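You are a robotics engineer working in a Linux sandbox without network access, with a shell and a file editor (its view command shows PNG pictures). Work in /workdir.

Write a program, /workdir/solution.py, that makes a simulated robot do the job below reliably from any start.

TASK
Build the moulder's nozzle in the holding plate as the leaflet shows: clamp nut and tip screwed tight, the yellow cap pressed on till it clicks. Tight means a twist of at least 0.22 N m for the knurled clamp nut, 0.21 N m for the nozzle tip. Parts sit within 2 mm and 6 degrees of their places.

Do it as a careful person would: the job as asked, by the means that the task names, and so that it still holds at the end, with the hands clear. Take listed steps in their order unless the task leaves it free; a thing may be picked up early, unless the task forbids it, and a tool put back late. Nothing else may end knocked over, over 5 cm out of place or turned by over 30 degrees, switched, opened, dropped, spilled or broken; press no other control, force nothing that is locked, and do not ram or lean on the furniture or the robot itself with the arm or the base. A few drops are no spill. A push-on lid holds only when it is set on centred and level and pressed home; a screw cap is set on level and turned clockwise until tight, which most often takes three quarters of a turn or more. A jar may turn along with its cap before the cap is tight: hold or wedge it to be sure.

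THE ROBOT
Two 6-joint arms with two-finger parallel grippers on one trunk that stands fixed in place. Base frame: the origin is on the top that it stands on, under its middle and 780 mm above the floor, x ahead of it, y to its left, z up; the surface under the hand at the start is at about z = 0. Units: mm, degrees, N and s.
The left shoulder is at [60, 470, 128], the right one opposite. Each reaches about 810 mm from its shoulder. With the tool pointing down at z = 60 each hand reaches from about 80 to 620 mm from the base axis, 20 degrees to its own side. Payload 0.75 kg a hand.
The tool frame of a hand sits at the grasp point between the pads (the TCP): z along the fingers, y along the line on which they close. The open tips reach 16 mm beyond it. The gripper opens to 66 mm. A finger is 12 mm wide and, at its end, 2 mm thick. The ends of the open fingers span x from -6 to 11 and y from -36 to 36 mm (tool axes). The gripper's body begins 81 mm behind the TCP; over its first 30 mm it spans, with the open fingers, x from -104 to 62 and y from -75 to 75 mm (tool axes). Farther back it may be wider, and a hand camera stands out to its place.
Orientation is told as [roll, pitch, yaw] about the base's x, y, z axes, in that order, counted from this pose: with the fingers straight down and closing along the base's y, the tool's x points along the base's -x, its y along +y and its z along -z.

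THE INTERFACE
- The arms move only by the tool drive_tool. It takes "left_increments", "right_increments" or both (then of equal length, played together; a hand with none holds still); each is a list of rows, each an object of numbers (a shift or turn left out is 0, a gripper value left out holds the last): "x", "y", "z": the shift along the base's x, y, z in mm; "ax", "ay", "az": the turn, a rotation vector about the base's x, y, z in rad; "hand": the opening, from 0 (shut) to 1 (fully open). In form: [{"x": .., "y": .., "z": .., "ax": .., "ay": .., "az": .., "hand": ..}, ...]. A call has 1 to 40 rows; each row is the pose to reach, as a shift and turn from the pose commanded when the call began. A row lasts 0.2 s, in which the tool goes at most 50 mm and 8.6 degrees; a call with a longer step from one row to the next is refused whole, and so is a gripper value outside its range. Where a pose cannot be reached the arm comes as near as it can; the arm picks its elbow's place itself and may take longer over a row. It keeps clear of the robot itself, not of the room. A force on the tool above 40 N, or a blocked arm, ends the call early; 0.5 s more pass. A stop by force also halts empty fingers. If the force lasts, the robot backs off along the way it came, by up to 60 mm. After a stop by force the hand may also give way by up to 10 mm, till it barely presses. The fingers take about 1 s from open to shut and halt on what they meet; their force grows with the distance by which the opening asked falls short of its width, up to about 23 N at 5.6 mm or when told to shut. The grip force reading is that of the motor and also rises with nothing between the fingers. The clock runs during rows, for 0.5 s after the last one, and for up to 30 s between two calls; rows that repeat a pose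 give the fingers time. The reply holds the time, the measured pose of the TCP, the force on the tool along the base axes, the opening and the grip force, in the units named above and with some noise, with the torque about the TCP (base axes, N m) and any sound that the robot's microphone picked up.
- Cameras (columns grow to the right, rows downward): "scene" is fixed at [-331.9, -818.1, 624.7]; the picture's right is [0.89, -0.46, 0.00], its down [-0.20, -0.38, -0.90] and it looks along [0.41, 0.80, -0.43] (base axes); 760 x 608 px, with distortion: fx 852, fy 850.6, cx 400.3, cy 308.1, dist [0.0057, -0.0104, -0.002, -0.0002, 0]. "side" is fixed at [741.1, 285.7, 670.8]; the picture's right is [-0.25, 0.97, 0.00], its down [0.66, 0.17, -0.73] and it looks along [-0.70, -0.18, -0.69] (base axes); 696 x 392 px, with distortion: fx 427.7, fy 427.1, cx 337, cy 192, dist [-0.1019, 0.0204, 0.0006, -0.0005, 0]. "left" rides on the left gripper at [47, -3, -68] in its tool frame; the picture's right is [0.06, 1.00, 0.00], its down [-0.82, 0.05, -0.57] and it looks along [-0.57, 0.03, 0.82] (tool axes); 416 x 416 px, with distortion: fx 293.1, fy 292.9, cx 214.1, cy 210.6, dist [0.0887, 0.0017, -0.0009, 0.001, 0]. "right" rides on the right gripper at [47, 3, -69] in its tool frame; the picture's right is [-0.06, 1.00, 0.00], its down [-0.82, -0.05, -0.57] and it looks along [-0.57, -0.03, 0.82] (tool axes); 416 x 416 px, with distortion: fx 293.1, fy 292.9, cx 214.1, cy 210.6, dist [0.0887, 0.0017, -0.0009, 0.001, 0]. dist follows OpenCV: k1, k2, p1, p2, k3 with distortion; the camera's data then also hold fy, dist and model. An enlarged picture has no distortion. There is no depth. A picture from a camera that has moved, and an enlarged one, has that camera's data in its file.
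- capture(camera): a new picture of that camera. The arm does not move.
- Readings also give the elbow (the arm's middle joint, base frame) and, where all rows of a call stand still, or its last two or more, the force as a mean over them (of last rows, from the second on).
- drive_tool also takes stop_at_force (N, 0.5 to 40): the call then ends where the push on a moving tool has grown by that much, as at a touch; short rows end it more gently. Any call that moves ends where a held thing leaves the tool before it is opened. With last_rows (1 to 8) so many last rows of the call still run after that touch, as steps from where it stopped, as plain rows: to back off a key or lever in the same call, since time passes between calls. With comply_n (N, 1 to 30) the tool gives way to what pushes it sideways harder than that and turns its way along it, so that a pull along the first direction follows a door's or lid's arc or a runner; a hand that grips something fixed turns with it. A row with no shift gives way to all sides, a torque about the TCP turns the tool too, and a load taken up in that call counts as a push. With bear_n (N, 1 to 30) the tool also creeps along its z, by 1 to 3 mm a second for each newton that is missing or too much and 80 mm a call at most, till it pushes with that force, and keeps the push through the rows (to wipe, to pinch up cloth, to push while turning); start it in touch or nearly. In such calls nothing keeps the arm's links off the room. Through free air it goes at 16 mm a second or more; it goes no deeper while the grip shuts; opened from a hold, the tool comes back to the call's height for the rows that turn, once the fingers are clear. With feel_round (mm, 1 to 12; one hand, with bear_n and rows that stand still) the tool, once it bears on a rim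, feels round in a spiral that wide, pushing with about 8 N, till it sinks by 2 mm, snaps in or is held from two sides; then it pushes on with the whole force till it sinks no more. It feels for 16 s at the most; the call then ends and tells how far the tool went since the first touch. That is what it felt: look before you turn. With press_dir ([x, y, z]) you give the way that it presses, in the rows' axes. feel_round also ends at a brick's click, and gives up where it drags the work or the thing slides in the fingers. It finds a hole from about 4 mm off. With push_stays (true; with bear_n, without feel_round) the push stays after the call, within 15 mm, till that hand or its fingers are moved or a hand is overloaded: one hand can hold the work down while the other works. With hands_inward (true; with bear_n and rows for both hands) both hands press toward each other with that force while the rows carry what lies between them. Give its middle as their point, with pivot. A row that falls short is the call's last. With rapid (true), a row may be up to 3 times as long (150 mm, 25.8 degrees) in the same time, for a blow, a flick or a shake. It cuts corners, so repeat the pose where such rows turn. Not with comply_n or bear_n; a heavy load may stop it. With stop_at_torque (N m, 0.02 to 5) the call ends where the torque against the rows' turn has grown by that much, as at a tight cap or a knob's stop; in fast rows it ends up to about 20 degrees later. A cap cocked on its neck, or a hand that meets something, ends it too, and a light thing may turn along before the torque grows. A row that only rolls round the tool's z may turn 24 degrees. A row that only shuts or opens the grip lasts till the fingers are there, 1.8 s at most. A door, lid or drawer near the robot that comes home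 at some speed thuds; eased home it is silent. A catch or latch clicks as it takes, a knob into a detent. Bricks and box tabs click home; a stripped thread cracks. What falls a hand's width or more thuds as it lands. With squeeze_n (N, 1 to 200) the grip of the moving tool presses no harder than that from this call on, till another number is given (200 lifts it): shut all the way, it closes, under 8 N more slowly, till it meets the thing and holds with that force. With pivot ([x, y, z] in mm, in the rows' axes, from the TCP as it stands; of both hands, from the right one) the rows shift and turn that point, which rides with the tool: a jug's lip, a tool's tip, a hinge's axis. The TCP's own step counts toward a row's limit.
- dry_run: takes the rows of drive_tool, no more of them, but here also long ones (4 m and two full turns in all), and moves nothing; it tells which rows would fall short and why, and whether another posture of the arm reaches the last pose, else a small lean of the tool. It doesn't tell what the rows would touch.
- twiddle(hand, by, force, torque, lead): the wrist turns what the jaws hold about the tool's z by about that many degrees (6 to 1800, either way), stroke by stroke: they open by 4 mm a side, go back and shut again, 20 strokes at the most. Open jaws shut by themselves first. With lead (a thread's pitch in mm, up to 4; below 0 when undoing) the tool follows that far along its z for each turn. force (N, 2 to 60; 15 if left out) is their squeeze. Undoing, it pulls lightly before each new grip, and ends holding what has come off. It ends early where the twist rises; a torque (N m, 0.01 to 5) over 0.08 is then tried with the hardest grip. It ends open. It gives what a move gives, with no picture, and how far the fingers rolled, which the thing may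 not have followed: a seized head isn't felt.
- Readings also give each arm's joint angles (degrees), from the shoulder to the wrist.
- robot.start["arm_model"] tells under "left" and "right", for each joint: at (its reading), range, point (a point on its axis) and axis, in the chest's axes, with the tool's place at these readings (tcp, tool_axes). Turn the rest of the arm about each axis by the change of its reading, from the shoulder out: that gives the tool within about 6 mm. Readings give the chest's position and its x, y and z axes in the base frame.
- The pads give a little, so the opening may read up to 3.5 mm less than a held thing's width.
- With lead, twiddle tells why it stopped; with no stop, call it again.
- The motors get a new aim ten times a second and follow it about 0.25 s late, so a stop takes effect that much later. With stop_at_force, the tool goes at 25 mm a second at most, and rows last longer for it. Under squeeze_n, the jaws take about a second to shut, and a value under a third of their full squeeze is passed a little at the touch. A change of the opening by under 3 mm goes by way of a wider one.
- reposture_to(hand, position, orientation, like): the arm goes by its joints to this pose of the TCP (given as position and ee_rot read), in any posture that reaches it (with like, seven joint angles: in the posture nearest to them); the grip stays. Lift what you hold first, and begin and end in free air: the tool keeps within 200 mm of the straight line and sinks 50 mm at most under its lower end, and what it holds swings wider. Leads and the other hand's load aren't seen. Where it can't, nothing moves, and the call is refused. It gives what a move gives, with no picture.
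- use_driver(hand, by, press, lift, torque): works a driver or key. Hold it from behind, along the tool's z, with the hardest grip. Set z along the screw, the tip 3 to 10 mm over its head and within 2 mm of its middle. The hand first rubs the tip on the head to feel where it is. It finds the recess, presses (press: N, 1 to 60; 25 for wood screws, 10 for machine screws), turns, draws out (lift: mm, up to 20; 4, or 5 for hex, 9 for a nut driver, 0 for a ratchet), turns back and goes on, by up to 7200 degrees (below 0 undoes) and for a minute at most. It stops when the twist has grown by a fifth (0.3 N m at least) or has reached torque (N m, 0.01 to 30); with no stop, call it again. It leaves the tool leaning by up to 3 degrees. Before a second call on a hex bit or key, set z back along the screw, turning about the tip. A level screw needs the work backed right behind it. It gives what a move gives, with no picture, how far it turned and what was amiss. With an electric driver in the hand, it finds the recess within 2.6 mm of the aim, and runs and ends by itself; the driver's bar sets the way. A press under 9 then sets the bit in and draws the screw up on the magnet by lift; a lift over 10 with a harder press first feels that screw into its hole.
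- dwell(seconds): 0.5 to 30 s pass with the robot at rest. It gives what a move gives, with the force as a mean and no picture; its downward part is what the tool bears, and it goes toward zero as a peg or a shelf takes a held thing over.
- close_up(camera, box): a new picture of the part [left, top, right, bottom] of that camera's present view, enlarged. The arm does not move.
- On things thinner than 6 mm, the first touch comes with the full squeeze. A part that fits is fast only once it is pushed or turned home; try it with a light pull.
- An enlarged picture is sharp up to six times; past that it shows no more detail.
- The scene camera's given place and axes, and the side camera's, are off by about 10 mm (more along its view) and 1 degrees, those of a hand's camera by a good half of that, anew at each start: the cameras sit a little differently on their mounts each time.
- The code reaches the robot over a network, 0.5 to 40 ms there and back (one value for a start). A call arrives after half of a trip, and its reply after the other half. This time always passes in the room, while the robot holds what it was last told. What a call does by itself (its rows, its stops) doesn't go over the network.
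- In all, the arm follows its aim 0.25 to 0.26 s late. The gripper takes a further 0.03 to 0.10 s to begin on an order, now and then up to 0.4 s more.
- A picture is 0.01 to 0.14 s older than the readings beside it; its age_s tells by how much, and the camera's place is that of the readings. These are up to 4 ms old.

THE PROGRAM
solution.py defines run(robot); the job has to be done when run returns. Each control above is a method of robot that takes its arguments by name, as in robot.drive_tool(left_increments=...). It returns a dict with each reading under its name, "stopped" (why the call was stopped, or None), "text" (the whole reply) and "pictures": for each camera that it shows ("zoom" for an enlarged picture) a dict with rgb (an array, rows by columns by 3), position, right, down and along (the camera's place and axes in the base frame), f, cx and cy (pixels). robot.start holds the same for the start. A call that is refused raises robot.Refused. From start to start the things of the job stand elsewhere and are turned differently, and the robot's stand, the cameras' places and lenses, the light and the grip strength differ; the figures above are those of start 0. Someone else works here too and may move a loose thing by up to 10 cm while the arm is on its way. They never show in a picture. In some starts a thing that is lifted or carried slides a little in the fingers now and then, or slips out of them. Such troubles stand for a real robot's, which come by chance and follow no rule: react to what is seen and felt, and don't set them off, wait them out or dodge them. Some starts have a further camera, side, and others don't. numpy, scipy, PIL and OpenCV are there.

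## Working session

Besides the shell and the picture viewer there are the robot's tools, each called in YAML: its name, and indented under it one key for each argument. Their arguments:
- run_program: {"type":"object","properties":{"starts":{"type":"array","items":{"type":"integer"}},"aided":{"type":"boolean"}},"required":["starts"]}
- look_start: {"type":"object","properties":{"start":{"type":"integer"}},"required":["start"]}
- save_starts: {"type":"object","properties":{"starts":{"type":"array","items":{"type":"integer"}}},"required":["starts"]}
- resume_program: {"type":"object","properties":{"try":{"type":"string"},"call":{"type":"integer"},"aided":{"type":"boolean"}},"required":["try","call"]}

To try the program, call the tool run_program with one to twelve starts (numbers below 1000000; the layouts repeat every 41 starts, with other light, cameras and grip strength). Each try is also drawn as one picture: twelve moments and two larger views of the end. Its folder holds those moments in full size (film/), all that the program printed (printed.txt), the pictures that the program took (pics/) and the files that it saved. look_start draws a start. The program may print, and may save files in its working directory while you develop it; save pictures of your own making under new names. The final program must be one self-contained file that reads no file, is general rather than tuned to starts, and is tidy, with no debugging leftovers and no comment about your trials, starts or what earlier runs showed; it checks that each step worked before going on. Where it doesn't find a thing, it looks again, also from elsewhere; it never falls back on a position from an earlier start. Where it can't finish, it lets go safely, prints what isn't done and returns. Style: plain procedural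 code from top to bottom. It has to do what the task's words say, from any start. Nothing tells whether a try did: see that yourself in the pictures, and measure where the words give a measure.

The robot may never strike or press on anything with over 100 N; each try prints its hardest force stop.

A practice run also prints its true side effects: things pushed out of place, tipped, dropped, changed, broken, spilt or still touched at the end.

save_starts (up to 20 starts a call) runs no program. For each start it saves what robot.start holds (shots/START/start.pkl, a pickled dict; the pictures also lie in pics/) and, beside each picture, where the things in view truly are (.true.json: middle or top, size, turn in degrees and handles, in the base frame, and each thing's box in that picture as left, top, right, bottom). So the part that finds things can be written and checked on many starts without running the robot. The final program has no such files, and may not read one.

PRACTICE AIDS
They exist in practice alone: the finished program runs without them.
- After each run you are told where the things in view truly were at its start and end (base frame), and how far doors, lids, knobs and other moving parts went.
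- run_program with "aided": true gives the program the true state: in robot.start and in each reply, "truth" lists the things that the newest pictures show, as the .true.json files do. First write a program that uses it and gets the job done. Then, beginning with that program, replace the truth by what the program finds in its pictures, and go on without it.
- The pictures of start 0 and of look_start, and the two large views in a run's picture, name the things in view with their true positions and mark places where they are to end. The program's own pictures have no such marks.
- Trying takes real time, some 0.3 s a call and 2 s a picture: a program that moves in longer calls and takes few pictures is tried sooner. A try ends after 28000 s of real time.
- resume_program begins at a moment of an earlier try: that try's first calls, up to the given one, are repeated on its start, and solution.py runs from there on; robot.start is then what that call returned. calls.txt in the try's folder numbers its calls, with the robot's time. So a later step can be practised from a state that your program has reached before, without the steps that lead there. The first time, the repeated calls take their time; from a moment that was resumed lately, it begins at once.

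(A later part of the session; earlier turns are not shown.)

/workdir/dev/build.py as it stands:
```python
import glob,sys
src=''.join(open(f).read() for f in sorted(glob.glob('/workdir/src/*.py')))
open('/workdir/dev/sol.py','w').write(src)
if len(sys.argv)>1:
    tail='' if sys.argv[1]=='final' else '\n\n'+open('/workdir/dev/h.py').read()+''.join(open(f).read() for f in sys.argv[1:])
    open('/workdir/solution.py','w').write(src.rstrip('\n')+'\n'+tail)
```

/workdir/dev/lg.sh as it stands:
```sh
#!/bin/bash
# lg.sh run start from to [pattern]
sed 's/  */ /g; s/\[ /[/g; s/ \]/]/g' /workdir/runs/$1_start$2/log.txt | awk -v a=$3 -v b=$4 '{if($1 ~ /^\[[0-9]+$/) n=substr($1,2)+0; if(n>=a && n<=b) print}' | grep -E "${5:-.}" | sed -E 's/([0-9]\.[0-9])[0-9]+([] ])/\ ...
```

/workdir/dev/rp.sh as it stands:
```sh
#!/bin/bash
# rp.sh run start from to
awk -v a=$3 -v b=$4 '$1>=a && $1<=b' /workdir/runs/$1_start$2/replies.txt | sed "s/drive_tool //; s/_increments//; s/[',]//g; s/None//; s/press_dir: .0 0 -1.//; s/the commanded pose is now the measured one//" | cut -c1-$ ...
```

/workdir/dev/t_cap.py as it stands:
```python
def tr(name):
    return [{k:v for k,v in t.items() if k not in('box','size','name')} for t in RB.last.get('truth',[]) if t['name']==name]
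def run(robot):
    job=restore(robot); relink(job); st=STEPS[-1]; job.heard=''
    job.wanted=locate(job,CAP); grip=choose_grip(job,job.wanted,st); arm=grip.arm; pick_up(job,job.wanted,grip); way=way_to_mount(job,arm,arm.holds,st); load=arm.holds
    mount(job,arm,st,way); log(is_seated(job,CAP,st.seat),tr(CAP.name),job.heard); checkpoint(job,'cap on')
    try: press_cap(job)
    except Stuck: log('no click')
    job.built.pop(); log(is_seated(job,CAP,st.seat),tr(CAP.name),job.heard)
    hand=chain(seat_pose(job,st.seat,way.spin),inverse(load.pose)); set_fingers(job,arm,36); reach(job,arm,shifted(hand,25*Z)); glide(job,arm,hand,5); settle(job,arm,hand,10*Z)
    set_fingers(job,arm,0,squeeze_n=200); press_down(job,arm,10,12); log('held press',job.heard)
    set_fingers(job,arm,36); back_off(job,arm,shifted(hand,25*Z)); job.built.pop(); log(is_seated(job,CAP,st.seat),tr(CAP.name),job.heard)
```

```bash
cd /workdir; dev/lg.sh 021 3 660 900; grep heard runs/021_start3/replies.txt | cut -c1-200
```

```text
[662 1208s] load 0.62 k0 [-0.77 -0.0 0.2] [0.5 -1.5 4.0] 16.9
[664 1213s] load 0.69 k0 [-0.24 0. 0.0] [1.0 -2.0 3.1] 16.9
[665 1213s] nozzle r [0. 0.4 0.2 0.5] [-0.23 -0.55 -0.3]
[668 1218s] settled True [0.6 -0.14 5.16] 0.59
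[669 1220s] down 8.5 [0.16 2.23 -8.7] 0.29
[670 1221s] depth 8.74 0.0
[676 1231s] nozzle r [0.1 0.5 0.2 0.2] [-0.58 -1.16 0.6]
[676 1231s] seat 0.58 off 1.0 [0.61 0.5 0.2] -0.0
[676 1231s] True [{'centre': [302.0, 14.0, 172.0], 'yaw': 41.0, 'tilt': 0, 'foot_top_z': [164.0, 179.0]}] snap
[677 1233s] CHECKPOINT cap on
[679 1234s] nozzle r [0.1 0.5 0.1 0.3] [0.42 0.66 0.3]
[679 1234s] seat 0.57 off 0.4 [0.3 0.08 0.3] -0.0
[679 1234s] True [{'centre': [302.0, 14.0, 172.0], 'yaw': 41.0, 'tilt': 0, 'foot_top_z': [164.0, 179.0]}] snap
[686 1250s] held press snap
[692 1260s] nozzle r [0. 0.3 0.1 0.5] [0.41 0.66 -0.6]
[692 1260s] seat 0.58 off 0.6 [0.13 -0.5 0.5] -0.0
[692 1260s] True [{'centre': [302.0, 14.0, 172.0], 'yaw': 41.0, 'tilt': 0, 'foot_top_z': [164.0, 179.0]}] snap
669 1219.7 drive_tool {'right_increments': 6} ([308.0, 8.5, 182.1], [0.3, -12.1, 66.4], [3.0, 6.9, 13.4], [-0.11, 0.14, -0.01], 16.9) None ['heard: snap']
```

```bash
cd /workdir; sed -i 's/    mount(job,arm,st,way)/    way.depth=3; mount(job,arm,st,way)/' dev/t_cap.py; python3 dev/build.py dev/t_cap.py
```

```text
(no output)
```

resume_program:
  try: "020_start3"
  call: 654
  aided: true

```text
start 3: the program ran to its end; ended at 1306 s after 56 calls; force stops 0; side effects: none; picture: runs/022_start3/film.png
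truly, at the start (base frame, mm): holding plate middle [302.0, 14.0, 16.0], turned -180.0 degrees; nozzle body middle [176.0, -218.0, 72.0], turned -71.0 degrees; melt filter middle [81.0, 212.0, 8.0], turned -91.0 degrees; mixing element middle [98.0, 158.0, 9.0], turned -62.0 degrees; mixing element middle [31.0, -101.0, 9.0], turned 136.0 degrees; mixing element middle [219.0, -171.0, 17.0], turned 73.0 degrees; mixing element middle [235.0, -108.0, 17.0], turned 2.0 degrees; insulating ring middle [223.0, 172.0, 13.0], turned 125.0 degrees; heater band middle [216.0, 243.0, 18.0], turned 0.0 degrees; heater band middle [230.0, 345.0, 10.0], turned -142.0 degrees; sensor ring middle [290.0, 139.0, 13.0], turned 180.0 degrees; heater band middle [323.0, 251.0, 18.0], turned -119.0 degrees; copper sealing ring middle [302.0, -188.0, 12.0], turned -4.0 degrees; knurled clamp nut middle [360.0, 145.0, 14.0], turned -90.0 degrees; nozzle tip middle [347.0, -104.0, 26.0], turned 18.0 degrees; tip cap middle [254.0, -270.0, 16.0], turned -80.0 degrees
truly, at the end (base frame, mm): holding plate middle [302.0, 14.0, 16.0], turned -180.0 degrees; insulating ring middle [302.0, 14.0, 43.0], turned 16.0 degrees; heater band middle [302.0, 9.0, 106.0], turned 180.0 degrees; heater band middle [302.0, 9.0, 57.0], turned 177.0 degrees; sensor ring middle [302.0, 8.0, 92.0], turned 178.0 degrees; heater band middle [303.0, 9.0, 77.0], turned -176.0 degrees; copper sealing ring middle [302.0, 14.0, 134.0], turned -75.0 degrees; knurled clamp nut middle [302.0, 14.0, 124.0], turned -140.0 degrees; nozzle tip middle [302.0, 14.0, 156.0], turned -89.0 degrees; tip cap middle [302.0, 14.0, 172.0], turned 26.0 degrees; first left bristle tips middle [483.0, -131.0, 148.0], slid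 to -0.0 (shut 0.0, open 28.0); first near bristle tips middle [464.0, -156.0, 147.0], slid to -0.0 (shut 0.0, open 28.0); first near bristle tuft middle [464.0, -156.0, 115.0], turned to 0.0 degrees (shut 0.0, open 50.0); nozzle leaflet middle [492.0, 95.0, 133.0], turned -90.0 degrees; second near bristle tips middle [464.0, -188.0, 147.0], slid to -0.0 (shut 0.0, open 28.0); second near bristle tuft middle [464.0, -188.0, 115.0], turned to -0.0 degrees (shut 0.0, open 50.0)
truly, parts that move: first left bristle tips slides from 0 (shut) to 28 (open) mm: -0 at the start, -0 to -0 on the way, -0 at the end; first near bristle tips slides from 0 (shut) to 28 (open) mm: -0 at the start, -0 to -0 on the way, -0 at the end; first near bristle tuft turns from 0 (shut) to 50 (open) degrees: 0 at the start, 0 to 0 on the way, 0 at the end; second near bristle tips slides from 0 (shut) to 28 (open) mm: -0 at the start, -0 to -0 on the way, -0 at the end; second near bristle tuft turns from 0 (shut) to 50 (open) degrees: -0 at the start, -0 to -0 on the way, -0 at the end; near nipper jaw turns from 0 (shut) to 7 (open) degrees: 7 at the start, 7 to 7 on the way, 7 at the end
```

```bash
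cd /workdir; dev/lg.sh 022 3 667 900 | grep -v nozzle; grep heard runs/022_start3/replies.txt | cut -c1-200
```

```text
[668 1218s] settled True [-0.01 0.3 5.04] 0.11
[669 1219s] down 3 [-0.27 0.25 -3.9] 0.46
[670 1221s] depth 8.41 0.0
[675 1230s] seat 0.61 off 1.4 [-1.06 0.6 0.2] -0.0
[675 1230s] True [{'centre': [302.0, 13.0, 173.0], 'yaw': 27.0, 'tilt': 0, 'foot_top_z': [165.0, 180.0]}] 
[676 1231s] CHECKPOINT cap on
[684 1252s] pressed 12 [-0.53 1.12 -5.1]
[694 1268s] pressed 18 snap [2.08 -0.54 -4.9]
[699 1281s] seat 0.57 off 0.5 [0.28 0.2 0.3] 0.0
[699 1281s] True [{'centre': [302.0, 14.0, 172.0], 'yaw': 26.0, 'tilt': 0, 'foot_top_z': [164.0, 179.0]}] snap
[704 1296s] held press snap
[710 1306s] seat 0.58 off 0.6 [-0.35 -0.3 0.1] -0.0
[710 1306s] True [{'centre': [302.0, 14.0, 172.0], 'yaw': 26.0, 'tilt': 0, 'foot_top_z': [164.0, 179.0]}] snap
694 1268.5 drive_tool {'left_increments': 16, 'bear_n': 18, 'press_dir': [0, 0, -1]} ([301.8, 5.2, 195.3], [2.0, -15.3, -63.6], [2.1, -3.5, 22.3], [0.38, 0.25, 0.01], 0.0) None ['heard: snap']
```

```bash
cd /workdir && ls src dev && wc -l src/*
```

```text
dev:
__pycache__
a.png
a.txt
b.txt
boxes.py
build.py
c1.py
c2.py
c3.py
c4.py
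c5.py
c6.py
c7.py
c8.py
c9.py
closeups.pkl
cloud.npy
cols.pkl
dv.py
ed.py
f1.py
fric.py
h.py
kin.py
lg.sh
lib0.py
m1.png
m2.png
meas.py
mont.py
p1.py
p2.py
poses.pkl
q1.py
q2.py
r1.py
r2.py
rp.sh
s1.py
s10.py
s11.py
s12.py
s2.py
s3.py
s4.py
s5.py
s6.py
s7.py
s8.py
s9.py
sol.py
stats.py
study.py
study2.py
study3.py
stviews.pkl
t_all.py
t_cap.py
t_e1.py
t_e2.py
t_e3.py
t_e4.py
t_e5.py
t_f1.py
t_survey.py
t_u.py
truth.py
x.py

src:
10_arm.py
15_shapes.py
20_pictures.py
25_fitting.py
30_calibration.py
40_finding.py
50_moving.py
55_looking.py
60_planning.py
70_handling.py
80_fastening.py
  314 src/10_arm.py
  161 src/15_shapes.py
   66 src/20_pictures.py
   89 src/25_fitting.py
  110 src/30_calibration.py
  172 src/40_finding.py
   84 src/50_moving.py
  121 src/55_looking.py
  126 src/60_planning.py
  211 src/70_handling.py
  199 src/80_fastening.py
 1653 total
```

```bash
cd /workdir && cat src/70_handling.py src/80_fastening.py
```

```text
# ---------------------------------------------------------------- handling the parts


def load_pose(arm):
    return chain(tool_pose(arm), arm.holds.pose)


def on_nozzle(job, point):
    return length((point - job.nozzle[0])[:2]) < 25


def see_load(job, arm):
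    """Settle from a picture how the load sits in the fingers; it may have slid or swung about the pads."""
    kind = arm.holds.kind
    view = close_view(job, arm, to_world(load_pose(arm), kind.middle), kind.size + 12)
    least = 0.42
    for k, angle in enumerate(np.array([0, 0, 10, -10, 22, -22, 36, -36, 52, -52, 70, -70]) * DEG):
        pose = chain(view.tool, chain((PAD - turn(Y * angle) @ PAD, turn(Y * angle)), arm.holds.pose))
        if k:
            pose, _ = fit(kind, pose, [view], (4, 1.5, 4, 4, 7, 12), view.tool[1], tolerance=0.5, rounds=8)
        pose, share = fit(kind, pose, [view], (1.5, 1, 1.5, 2, 4, 6), view.tool[1], tolerance=0.12)
        if k == 0 or share > best[0] + 0.03:
            best = share, pose
        if best[0] > least - 0.01 * k:
            break
    DBG(view, [new_thing(kind, best[1])], f"load {best[0]:.2f} k{k}", chain(inverse(view.tool), best[1])[0] - arm.holds.pose[0], turn_between(arm.holds.pose[1], chain(inverse(view.tool), best[1])[1]) / DEG, arm.opening)
    if best[0] < 0.2:
        raise Setback("it can't be made out in the fingers")
    arm.holds.pose = chain(inverse(view.tool), best[1])


def pick_up(job, thing, grip):
    arm, kind, back = grip.arm, thing.kind, -grip.pose[1][:, 2]
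    set_fingers(job, arm, grip.opening)
    reach(job, arm, shifted(grip.pose, APPROACH * back))
    view = close_view(job, arm, middle_of(thing), kind.size + 14)
    expected = chain(grip.pose, grip.load.pose)
    spread = (2.5, 2.5, 0.5, 0, 0, 4 * (kind.period > 0)) if tilt(expected) < DEG else (1.5, 1.5, 0.7, 0.7, 0.7, 1)
    pose, share = fit(kind, expected, [view], spread, others=standing(job, thing))
    DBG(view, [new_thing(kind, pose)], f"pick {share:.2f}", pose[0] - expected[0], others=standing(job, thing))
    thing.share = 0.0
    if share < 0.28:
        raise Setback("it isn't where it was seen")
    hand = chain(pose, inverse(grip.load.pose))
    glide(job, arm, hand, 6)
    settle(job, arm, hand, 12 * back, (1.3, 1.5), tries=4)
    DBG("grip miss", to_local(hand, tool_pose(arm)[0]))
    if length(tool_pose(arm)[0] - hand[0]) < 4:
        set_fingers(job, arm, 0, squeeze_n=200)
    if not -5 < arm.opening - grip_width(kind) < 3:
        DBG("opening", arm.opening)
        set_fingers(job, arm, grip.opening)
        glide(job, arm, shifted(hand, APPROACH * back))
        raise Setback("the fingers didn't get hold of it")
    place, axes = chain(inverse(tool_pose(arm)), pose)
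    arm.holds = new_thing(kind, (place * [1, 0, 1], swing(axes[:, 2], axes[:, 2] * [1, 0, 1]) @ axes))
    forget(job, thing)
    glide(job, arm, shifted(hand, 30 * (pose[1][:, 2] if on_nozzle(job, pose[0]) else unit(back + Z))), 8)
    see_load(job, arm)


def let_go(job, arm):
    """Open the fingers. Returns the thing as it was left."""
    thing = new_thing(arm.holds.kind, load_pose(arm))
    job.last_seen, arm.holds = middle_of(thing), None
    set_fingers(job, arm, grip_width(thing.kind) + 14)
    return thing


def set_down(job, arm):
    way = way_to_set_down(job, arm, arm.holds)
    if not way:
        raise Setback("there is no place to set it down")
    DBG("set down", way.pose[0], tilt(way.pose) / DEG)
    reach(job, arm, shifted(way.hand, HOVER * Z))
    see_load(job, arm)
    hand = chain(way.pose, inverse(arm.holds.pose))
    glide(job, arm, shifted(hand, 8 * Z), 5)
    glide(job, arm, hand, 2.5, touching=True)
    press_down(job, arm, 2)
    job.loose.append(let_go(job, arm))
    job.loose[-1].share = SURE
    back_off(job, arm, shifted(hand, -APPROACH * hand[1][:, 2]))


def sight_nozzle(job, view, *hiding):
    """Correct the nozzle's place from a view of its upper parts. Tells whether the view shows it there."""
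    marks = job.built[:2][-1:] + [part for part in job.built[2:] if part.kind.radius > 10][-3:]
    shift = 0 * Z
    for scatter, tolerance in (2.2, 0.9), (1.0, 0.4), (0.5, 0.2), (0.25, 0.15):
        shifts = np.r_[[0 * Z, shift], shift + CHANCE.normal(0, scatter, (600, 3))]
        shares = np.array([edge_shares(part.kind, part.pose[0] + shifts, np.array([part.pose[1]] * len(shifts)), [view],
                                       [*standing(job, part), *hiding], tolerance) for part in marks])
        best = np.argmax(shares.mean(0) - 0.006 * (job.nozzle[0][2] + shifts[:, 2] - POCKET_FLOOR) ** 2)
        shift = shifts[best]
    found = shares[:, best].max() > 0.3
    job.nozzle = shifted(job.nozzle, shift * found)
    for part in job.built:
        part.pose = shifted(part.pose, shift * found)
    DBG(view, marks, f"nozzle {view.arm.side[0]} {shares[:, best].round(1)}", shift, others=[*standing(job), *hiding])
    return found


def mount(job, arm, step, way):
    """Lead the load down the nozzle's axis until it is well on, and let it go."""
    def hand(depth):
        return chain(seat_pose(job, step.mouth - depth, way.spin), inverse(load.pose))

    load = arm.holds
    reach(job, arm, hand(-HOVER))
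    for _ in range(3):
        see_load(job, arm)
        view = close_view(job, arm, seat_pose(job, step.mouth - 12)[0], 40)
        if not sight_nozzle(job, view, new_thing(load.kind, load_pose(arm))):
            raise Setback("the nozzle isn't where it was")
        if strain(arm, hand(-HOVER / 2), hand(way.depth)) > 1:
            raise Setback("it has turned too far in the fingers")
        width = arm.opening
        follow(job, [(arm, straight_way(arm, tool_pose(arm), hand(-14), 4) + straight_way(arm, hand(-14), hand(-4), 4))])
        ok = settle(job, arm, hand(-4), 10 * Z, point=load.pose[0], tries=5)
        DBG("settled", ok, load_pose(arm)[0] - seat_pose(job, step.mouth)[0], tilt(load_pose(arm)) / DEG)
        glide(job, arm, hand(way.depth), 3 if way.depth < 30 else 5, touching=True)
        DBG("down", way.depth, load_pose(arm)[0] - seat_pose(job, step.mouth)[0], tilt(load_pose(arm)) / DEG)
        if way.depth < 30:
            press_down(job, arm, 3)
        depth = (seat_pose(job, step.mouth)[0] - load_pose(arm)[0])[2]
        DBG("depth", depth, arm.opening - width)
        if depth > step.lead_in or arm.opening < width - 3:
            let_go(job, arm)
        back_off(job, arm, hand(-HOVER))
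        if not arm.holds:
            return
    raise Setback("it doesn't go on")


def is_seated(job, kind, seat):
    """Look whether a part sits on the nozzle at its height, and if so count it as built."""
    inside = kind is FILTER or kind is ELEMENT
    part = new_thing(kind, seat_pose(job, seat))
    point = seat_pose(job, seat + kind.height * (1.0 if inside else 0.4))[0]
    for attempt in range(2):
        side = Z if inside else Z + turn(Z * (1.0 - 2 * attempt)) @ job.nozzle[1][:, 1]
        job.loose.append(part)
        arm = look_at(job, point, side, 225 - seat if inside else 110 + 1.3 * kind.size, job.built[:2] * inside + job.fixed, 6.0)
        forget(job, part)
        if not arm:
            continue
        view = close_view(job, arm, point, kind.size + 20)
        sight_nozzle(job, view, part)
        spins = np.arange(0, 60, 12) * DEG if kind is TIP else [0]
        spread = 0.5, 0.5, 1, 0.5, 0.5, 5 * (kind.period > 0)
        part.pose, _ = max((fit(kind, seat_pose(job, seat, spin), [view], spread, others=standing(job), crowd=150, rounds=10)
                            for spin in spins), key=lambda entry: entry[1])
        line = unit(view.pose[0] - point)
        off = length(np.cross(part.pose[0] - seat_pose(job, seat)[0], line)) + 0.25 * length(part.pose[0] - seat_pose(job, seat)[0])
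        DBG(view, [part], f"seat {likeness(job, part, [view], 0.2):.2f} off {off:.1f}", part.pose[0] - seat_pose(job, seat)[0], turn_between(job.nozzle[1], part.pose[1])[2] / DEG, others=standing(job))
        if likeness(job, part, [view], 0.2) > 0.22 and off < 1.9:
            part.pose = seat_pose(job, seat, turn_between(job.nozzle[1], part.pose[1])[2])
            job.built.append(part)
            return True
    return False


def look_for_caught(job, step):
    """Look for a part that has caught on the nozzle or sits askew, and count it as loose."""
    thing = new_thing(step.kind, seat_pose(job, step.mouth - 5))
    job.loose.append(thing)
    views = close_views(job, thing, [Z + 0.8 * Y, Z - 0.8 * Y], 35)
    forget(job, thing)
    options = [new_thing(step.kind, seat_pose(job, height)) for height in np.arange(step.mouth, step.seat - 1, -9)[:6]]
    for option in options:
        option.pose, _ = fit(step.kind, option.pose, views, (4, 4, 3, 6, 6, 0), others=standing(job), tolerance=0.5, rounds=6)
        option.share = make_out(job, option, views, 0.25)
    best = max(options, key=lambda option: option.share)
    DBG(views[0], [best], f"caught {best.share:.2f}", best.pose[0] - job.nozzle[0], tilt(best.pose) / DEG)
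    job.loose += [best] * int(best.share > LIKELY)


def fit_part(job, step):
    """Fetch a part and put it on the nozzle, by way of standing it up where it can't go on as it is held."""
    job.setbacks = 0
    for _ in range(14):
        arm = next((arm for arm in job.arms if arm.holds), None)
        try:
            if not arm:
                job.wanted = locate(job, step.kind)
                grip = choose_grip(job, job.wanted, step)
                DBG("WANT", step.kind.name, job.wanted.pose[0], tilt(job.wanted.pose) / DEG, job.wanted.share)
                if not grip:
                    job.wanted.share = 0.0
                    raise Setback("no hand can get at it")
                DBG("grip", grip.arm.side, "lean", 180 - tilt(grip.load.pose) / DEG, grip.load.pose[1][0, 2], "room", grip.room, grip.cost, grip.way.cost)
                arm = grip.arm
                pick_up(job, job.wanted, grip)
            way = way_to_mount(job, arm, arm.holds, step) if job.setbacks % 3 < 2 else None
            if not way:
                set_down(job, arm)
                job.setbacks += job.setbacks % 3 == 2
                continue
            mount(job, arm, step, way)
        except Setback as setback:
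            job.setbacks += 1
            print(f"{step.kind.name}: {setback}")
            DBG("SETBACK", setback)
        if arm and not arm.holds and on_nozzle(job, job.last_seen):
            if is_seated(job, step.kind, step.seat):
                return
            look_for_caught(job, step)
    raise Stuck(f"the {step.kind.name} can't be put in its place")


# ---------------------------------------------------------------- screwing, lining up and pressing

THREAD_PITCH, THREAD_LENGTH = 1.5, 6.0
STROKE = 240 * DEG
TIGHT = 0.42  # N m as read, which includes the wrist's friction


def hand_on_axis(job, height, yaw):
    """The pose of an upright hand on the nozzle's axis, its fingertips at a height above the body's foot."""
    return seat_pose(job, height + FINGER_REACH)[0], hand_axes(yaw)


def come_down(job, arm, pose, opening):
    """Open a hand and lower it over the nozzle to a pose."""
    set_fingers(job, arm, opening)
    reach(job, arm, over_nozzle(job, arm, pose))
    sight_nozzle(job, close_view(job, arm, seat_pose(job, 120)[0], 40))
    pose = np.r_[job.nozzle[0][:2], pose[0][2]], pose[1]
    glide(job, arm, pose, 6)
    settle(job, arm, pose, 10 * Z, (1.0, 1.8), tries=4)
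    DBG("came down", tool_pose(arm)[0] - pose[0])


def over_nozzle(job, arm, pose):
    """The pose raised until the fingers are clear of the rings, or as far as the arm reaches."""
    lifts = np.linspace(max(25, job.nozzle[0][2] + 150 - pose[0][2]), 0, 12)
    return shifted(pose, Z * next((lift for lift in lifts if joint_room(arm, shifted(pose, lift * Z)) > 0), 0))


def screw_down(job, step):
    """Run the last part down its thread, stroke by stroke, and tighten it. Tells whether it got tight."""
    part = job.built[-1]
    arm = min(job.arms, key=lambda arm: length(arm.shoulder - job.nozzle[0]))
    flats = heading(part.pose[1][:, 1]) + evenly(6)
    yaw = min(flats, key=lambda yaw: abs(readings_for(arm, hand_on_axis(job, step.seat, yaw))[5] + 130 * DEG))
    opening, sunk = grip_width(part.kind) + 16, 0.0
    come_down(job, arm, hand_on_axis(job, step.seat + 5, yaw), opening)
    for _ in range(10):
        set_fingers(job, arm, 0, weight=0.7, squeeze_n=10)
        DBG("stroke", arm.opening, tool_pose(arm)[0] - hand_on_axis(job, step.seat + 5 - sunk, yaw)[0])
        start = arm.aim[5]
        free = roll(job, arm, STROKE, THREAD_PITCH * STROKE / (2 * np.pi), stop_at_torque=0.13) and arm.twist < 0.16
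        DBG(" rolled", free, (arm.q[5] - start) / DEG, arm.twist, arm.opening, tool_pose(arm)[0] - hand_on_axis(job, step.seat + 5 - sunk, yaw)[0])
        sunk = min(THREAD_LENGTH, sunk + THREAD_PITCH * (arm.q[5] - start) / (2 * np.pi))
        tight = not free and arm.opening > grip_width(part.kind) - 4 and tighten(job, arm)
        part.pose = seat_pose(job, step.seat - sunk)[0], turn(Z * (start - arm.q[5])) @ part.pose[1]
        set_fingers(job, arm, opening, squeeze_n=200)
        if tight:
            break
        roll(job, arm, -np.floor((arm.aim[5] + 160 * DEG) / (60 * DEG)) * 60 * DEG, rapid=True)
        pose = hand_on_axis(job, step.seat + 5 - sunk, heading(-tool_pose(arm)[1][:, 0]))
        settle(job, arm, pose, 10 * Z, (1.5, 2.0), tries=4)
    back_off(job, arm, over_nozzle(job, arm, tool_pose(arm)))
    return tight


def tighten(job, arm):
    """Turn on in small steps with the hardest grip. Tells whether the twist rose far enough."""
    set_fingers(job, arm, 0, squeeze_n=200)
    twists = [0.0]
    while min(twists[-2:]) < TIGHT and arm.aim[5] < JOINT_HIGH[5] and max(twists[-4:]) > 0.02 * min(len(twists) - 3, 8):
        roll(job, arm, (3 if twists[-1] < TIGHT else 1) * DEG)
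        twists.append(arm.twist)
    DBG(" twists", twists)
    roll(job, arm, arm.q[5] - arm.aim[5])
    return min(twists[-2:]) >= TIGHT


def screw_tight(job, step):
    for _ in range(2):
        tight = screw_down(job, step)
        part = job.built.pop()
        if tight and is_seated(job, step.kind, step.seat - THREAD_LENGTH):
            return
        job.built.append(part)
    raise Stuck(f"the {step.kind.name} doesn't screw tight")


def terminal_spin(job, part):
    """Look at a ring's terminal, from more sides if need be. Tells how far it is turned out of line."""
    ring_only, terminal = (new_kind("", part.kind.colour, piece) for piece in part.kind.pieces)
    views, facing = [], part.pose[1][:, 1]
    for angle in (0, 2.1, -2.1):
        point = middle_of(part)
        arm = look_at(job, point, Z + turn(Z * angle) @ facing, 140, job.fixed)
        if not arm:
            continue
        views.append(close_view(job, arm, point, 50))
        sight_nozzle(job, views[-1])
        others = [new_thing(ring_only, part.pose), *standing(job, part)]
        turns = [turn(Z * spin) @ part.pose[1] for spin in evenly(120)]
        shares = [edge_shares(terminal, part.pose[0][None], axes[None], views, others, 0.6)[0] for axes in turns]
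        DBG("terminal", max(shares), np.argmax(shares) * 3, np.sort(shares)[-15])
        if max(shares) > np.sort(shares)[-15] + 0.17 or angle < 0:
            part.pose, share = fit(part.kind, (part.pose[0], turns[np.argmax(shares)]), views, (0.4, 0.4, 0.4, 0, 0, 2),
                                   others=others[1:])
            DBG(views[-1], [part], f"spin {share:.2f} {turn_between(job.nozzle[1], part.pose[1])[2] / DEG:.1f}", others=others[1:])
            break
    return turn_between(job.nozzle[1], part.pose[1])[2]


def push_terminal(job, part, angle):
    """Turn a ring by an angle: the fingers stand loosely around it, and one of them pushes its terminal along."""
    opening, way = 49.0, np.sign(angle)
    (_, _, low), (half_width, _, high) = part.kind.pieces[1].box
    tips = max(low - 1, high - 8)
    height = part.pose[0][2] - job.nozzle[0][2] + tips
    options = []
    for arm, finger in product(job.arms, (0, 1)):
        edge = finger_points(opening, np.array([high - tips]))[finger, 2 * ((way > 0) != finger)] @ DOWN
        touch = heading(part.pose[1][:, 1]) - way * np.arcsin(half_width / length(edge[:2])) - heading(edge)
        poses = [hand_on_axis(job, height, yaw) for yaw in np.linspace(touch - way * 22 * DEG, touch + angle, 12)]
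        options.append((strain(arm, *poses) + 0.02 * abs(edge[0]), arm, poses[0]))
    _, arm, pose = min(options, key=lambda option: option[0])
    come_down(job, arm, pose, opening + 14)
    set_fingers(job, arm, opening)
    roll(job, arm, -angle - way * 22 * DEG)
    DBG("pushed", angle / DEG, arm.twist, arm.opening, tool_pose(arm)[0] - pose[0])
    roll(job, arm, way * 15 * DEG)
    set_fingers(job, arm, opening + 14)
    part.pose = part.pose[0], turn(Z * angle) @ part.pose[1]
    back_off(job, arm, over_nozzle(job, arm, tool_pose(arm)))


def line_up(job, parts):
    """Bring the terminals of rings in line with the plate's short axis."""
    for attempt in range(8):
        for part in parts:
            spin = terminal_spin(job, part)
            if abs(spin) > (3 + 0.3 * attempt) * DEG:
                push_terminal(job, part, np.clip(-spin, -120 * DEG, 120 * DEG))
                break
        else:
            return
    print("not done: the terminals aren't quite in line")


def press_cap(job):
    """Press on the cap with the shut fingertips until it clicks."""
    top = to_world(job.built[-1].pose, Z * CAP.height)
    options = []
    for arm, yaw, lean in product(job.arms, evenly(12), np.arange(-30, 31, 10) * DEG):
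        axes = hand_axes(yaw, lean)
        pose = top + 5 * Z - axes @ [PAD[0], 0, FINGER_REACH], axes
        options.append((strain(arm, pose, shifted(pose, HOVER * Z)) + 2 * abs(lean) + 0.02 * effort(arm.q, readings_for(arm, pose)), arm, pose))
    _, arm, pose = min(options, key=lambda option: option[0])
    for force in (12, 18, 24, 30):
        if "snap" in job.heard or "click" in job.heard:
            return
        set_fingers(job, arm, 0)
        reach(job, arm, shifted(pose, HOVER * Z))
        glide(job, arm, pose, 5)
        settle(job, arm, pose, 10 * Z, (1.0, 2.5), tries=4)
        press_down(job, arm, force, 16)
        DBG("pressed", force, job.heard, tool_pose(arm)[0] - pose[0])
        back_off(job, arm, shifted(pose, HOVER * Z))
    raise Stuck("the cap doesn't click")


# ---------------------------------------------------------------- the job


def get_ready(job):
    """Calibrate the arms, and find the bench, the parts and the holding plate."""
    views = survey(job)
    if not calibrate(job, views) or not find_bench(job, views):
        raise Stuck("the bench can't be made out")
    views += look_around(job, to_world(job.mats.pose, grid((245,), (-290, -240, -190, -130), (20,))))
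    take_stock(job, views)
    DBG(*[f"\n   {t.kind.name} {t.share:.2f} {middle_of(t).round()} {tilt(t.pose) / DEG:.0f}" for t in job.loose + job.doubtful if t.share < .3 or tilt(t.pose) > .1], len(job.loose))
    plate = locate(job, PLATE)
    forget(job, plate)
    job.built.append(plate)
    job.nozzle = plate.pose[0] + POCKET_FLOOR * Z, plate.pose[1] @ turn(Z * np.pi * (plate.pose[1][0, 1] < 0))


def build(job, step):
    job.heard = ""
    fit_part(job, step)
    if (step.kind is BAND or step.kind is SENSOR) and abs(turn_between(job.nozzle[1], job.built[-1].pose[1])[2]) > 3 * DEG:
        line_up(job, job.built[-1:])
    if step.kind is NUT or step.kind is TIP:
        screw_tight(job, step)
    if step.kind is NUT:
        line_up(job, job.built[-2:-6:-1])
    if step.kind is CAP:
        press_cap(job)


def new_job(robot):
    job = SimpleNamespace(robot=robot, arms=[new_arm(robot.start, side) for side in ("left", "right")], heard="", fixed=[],
                          built=[], loose=[], doubtful=[], wanted=None, setbacks=0, last_seen=np.array([280.0, 50, 0]),
                          needed=[PLATE] + [step.kind for step in STEPS])
    take_readings(job, robot.start)
    for arm in job.arms:
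        arm.aim = arm.q
    return job
```

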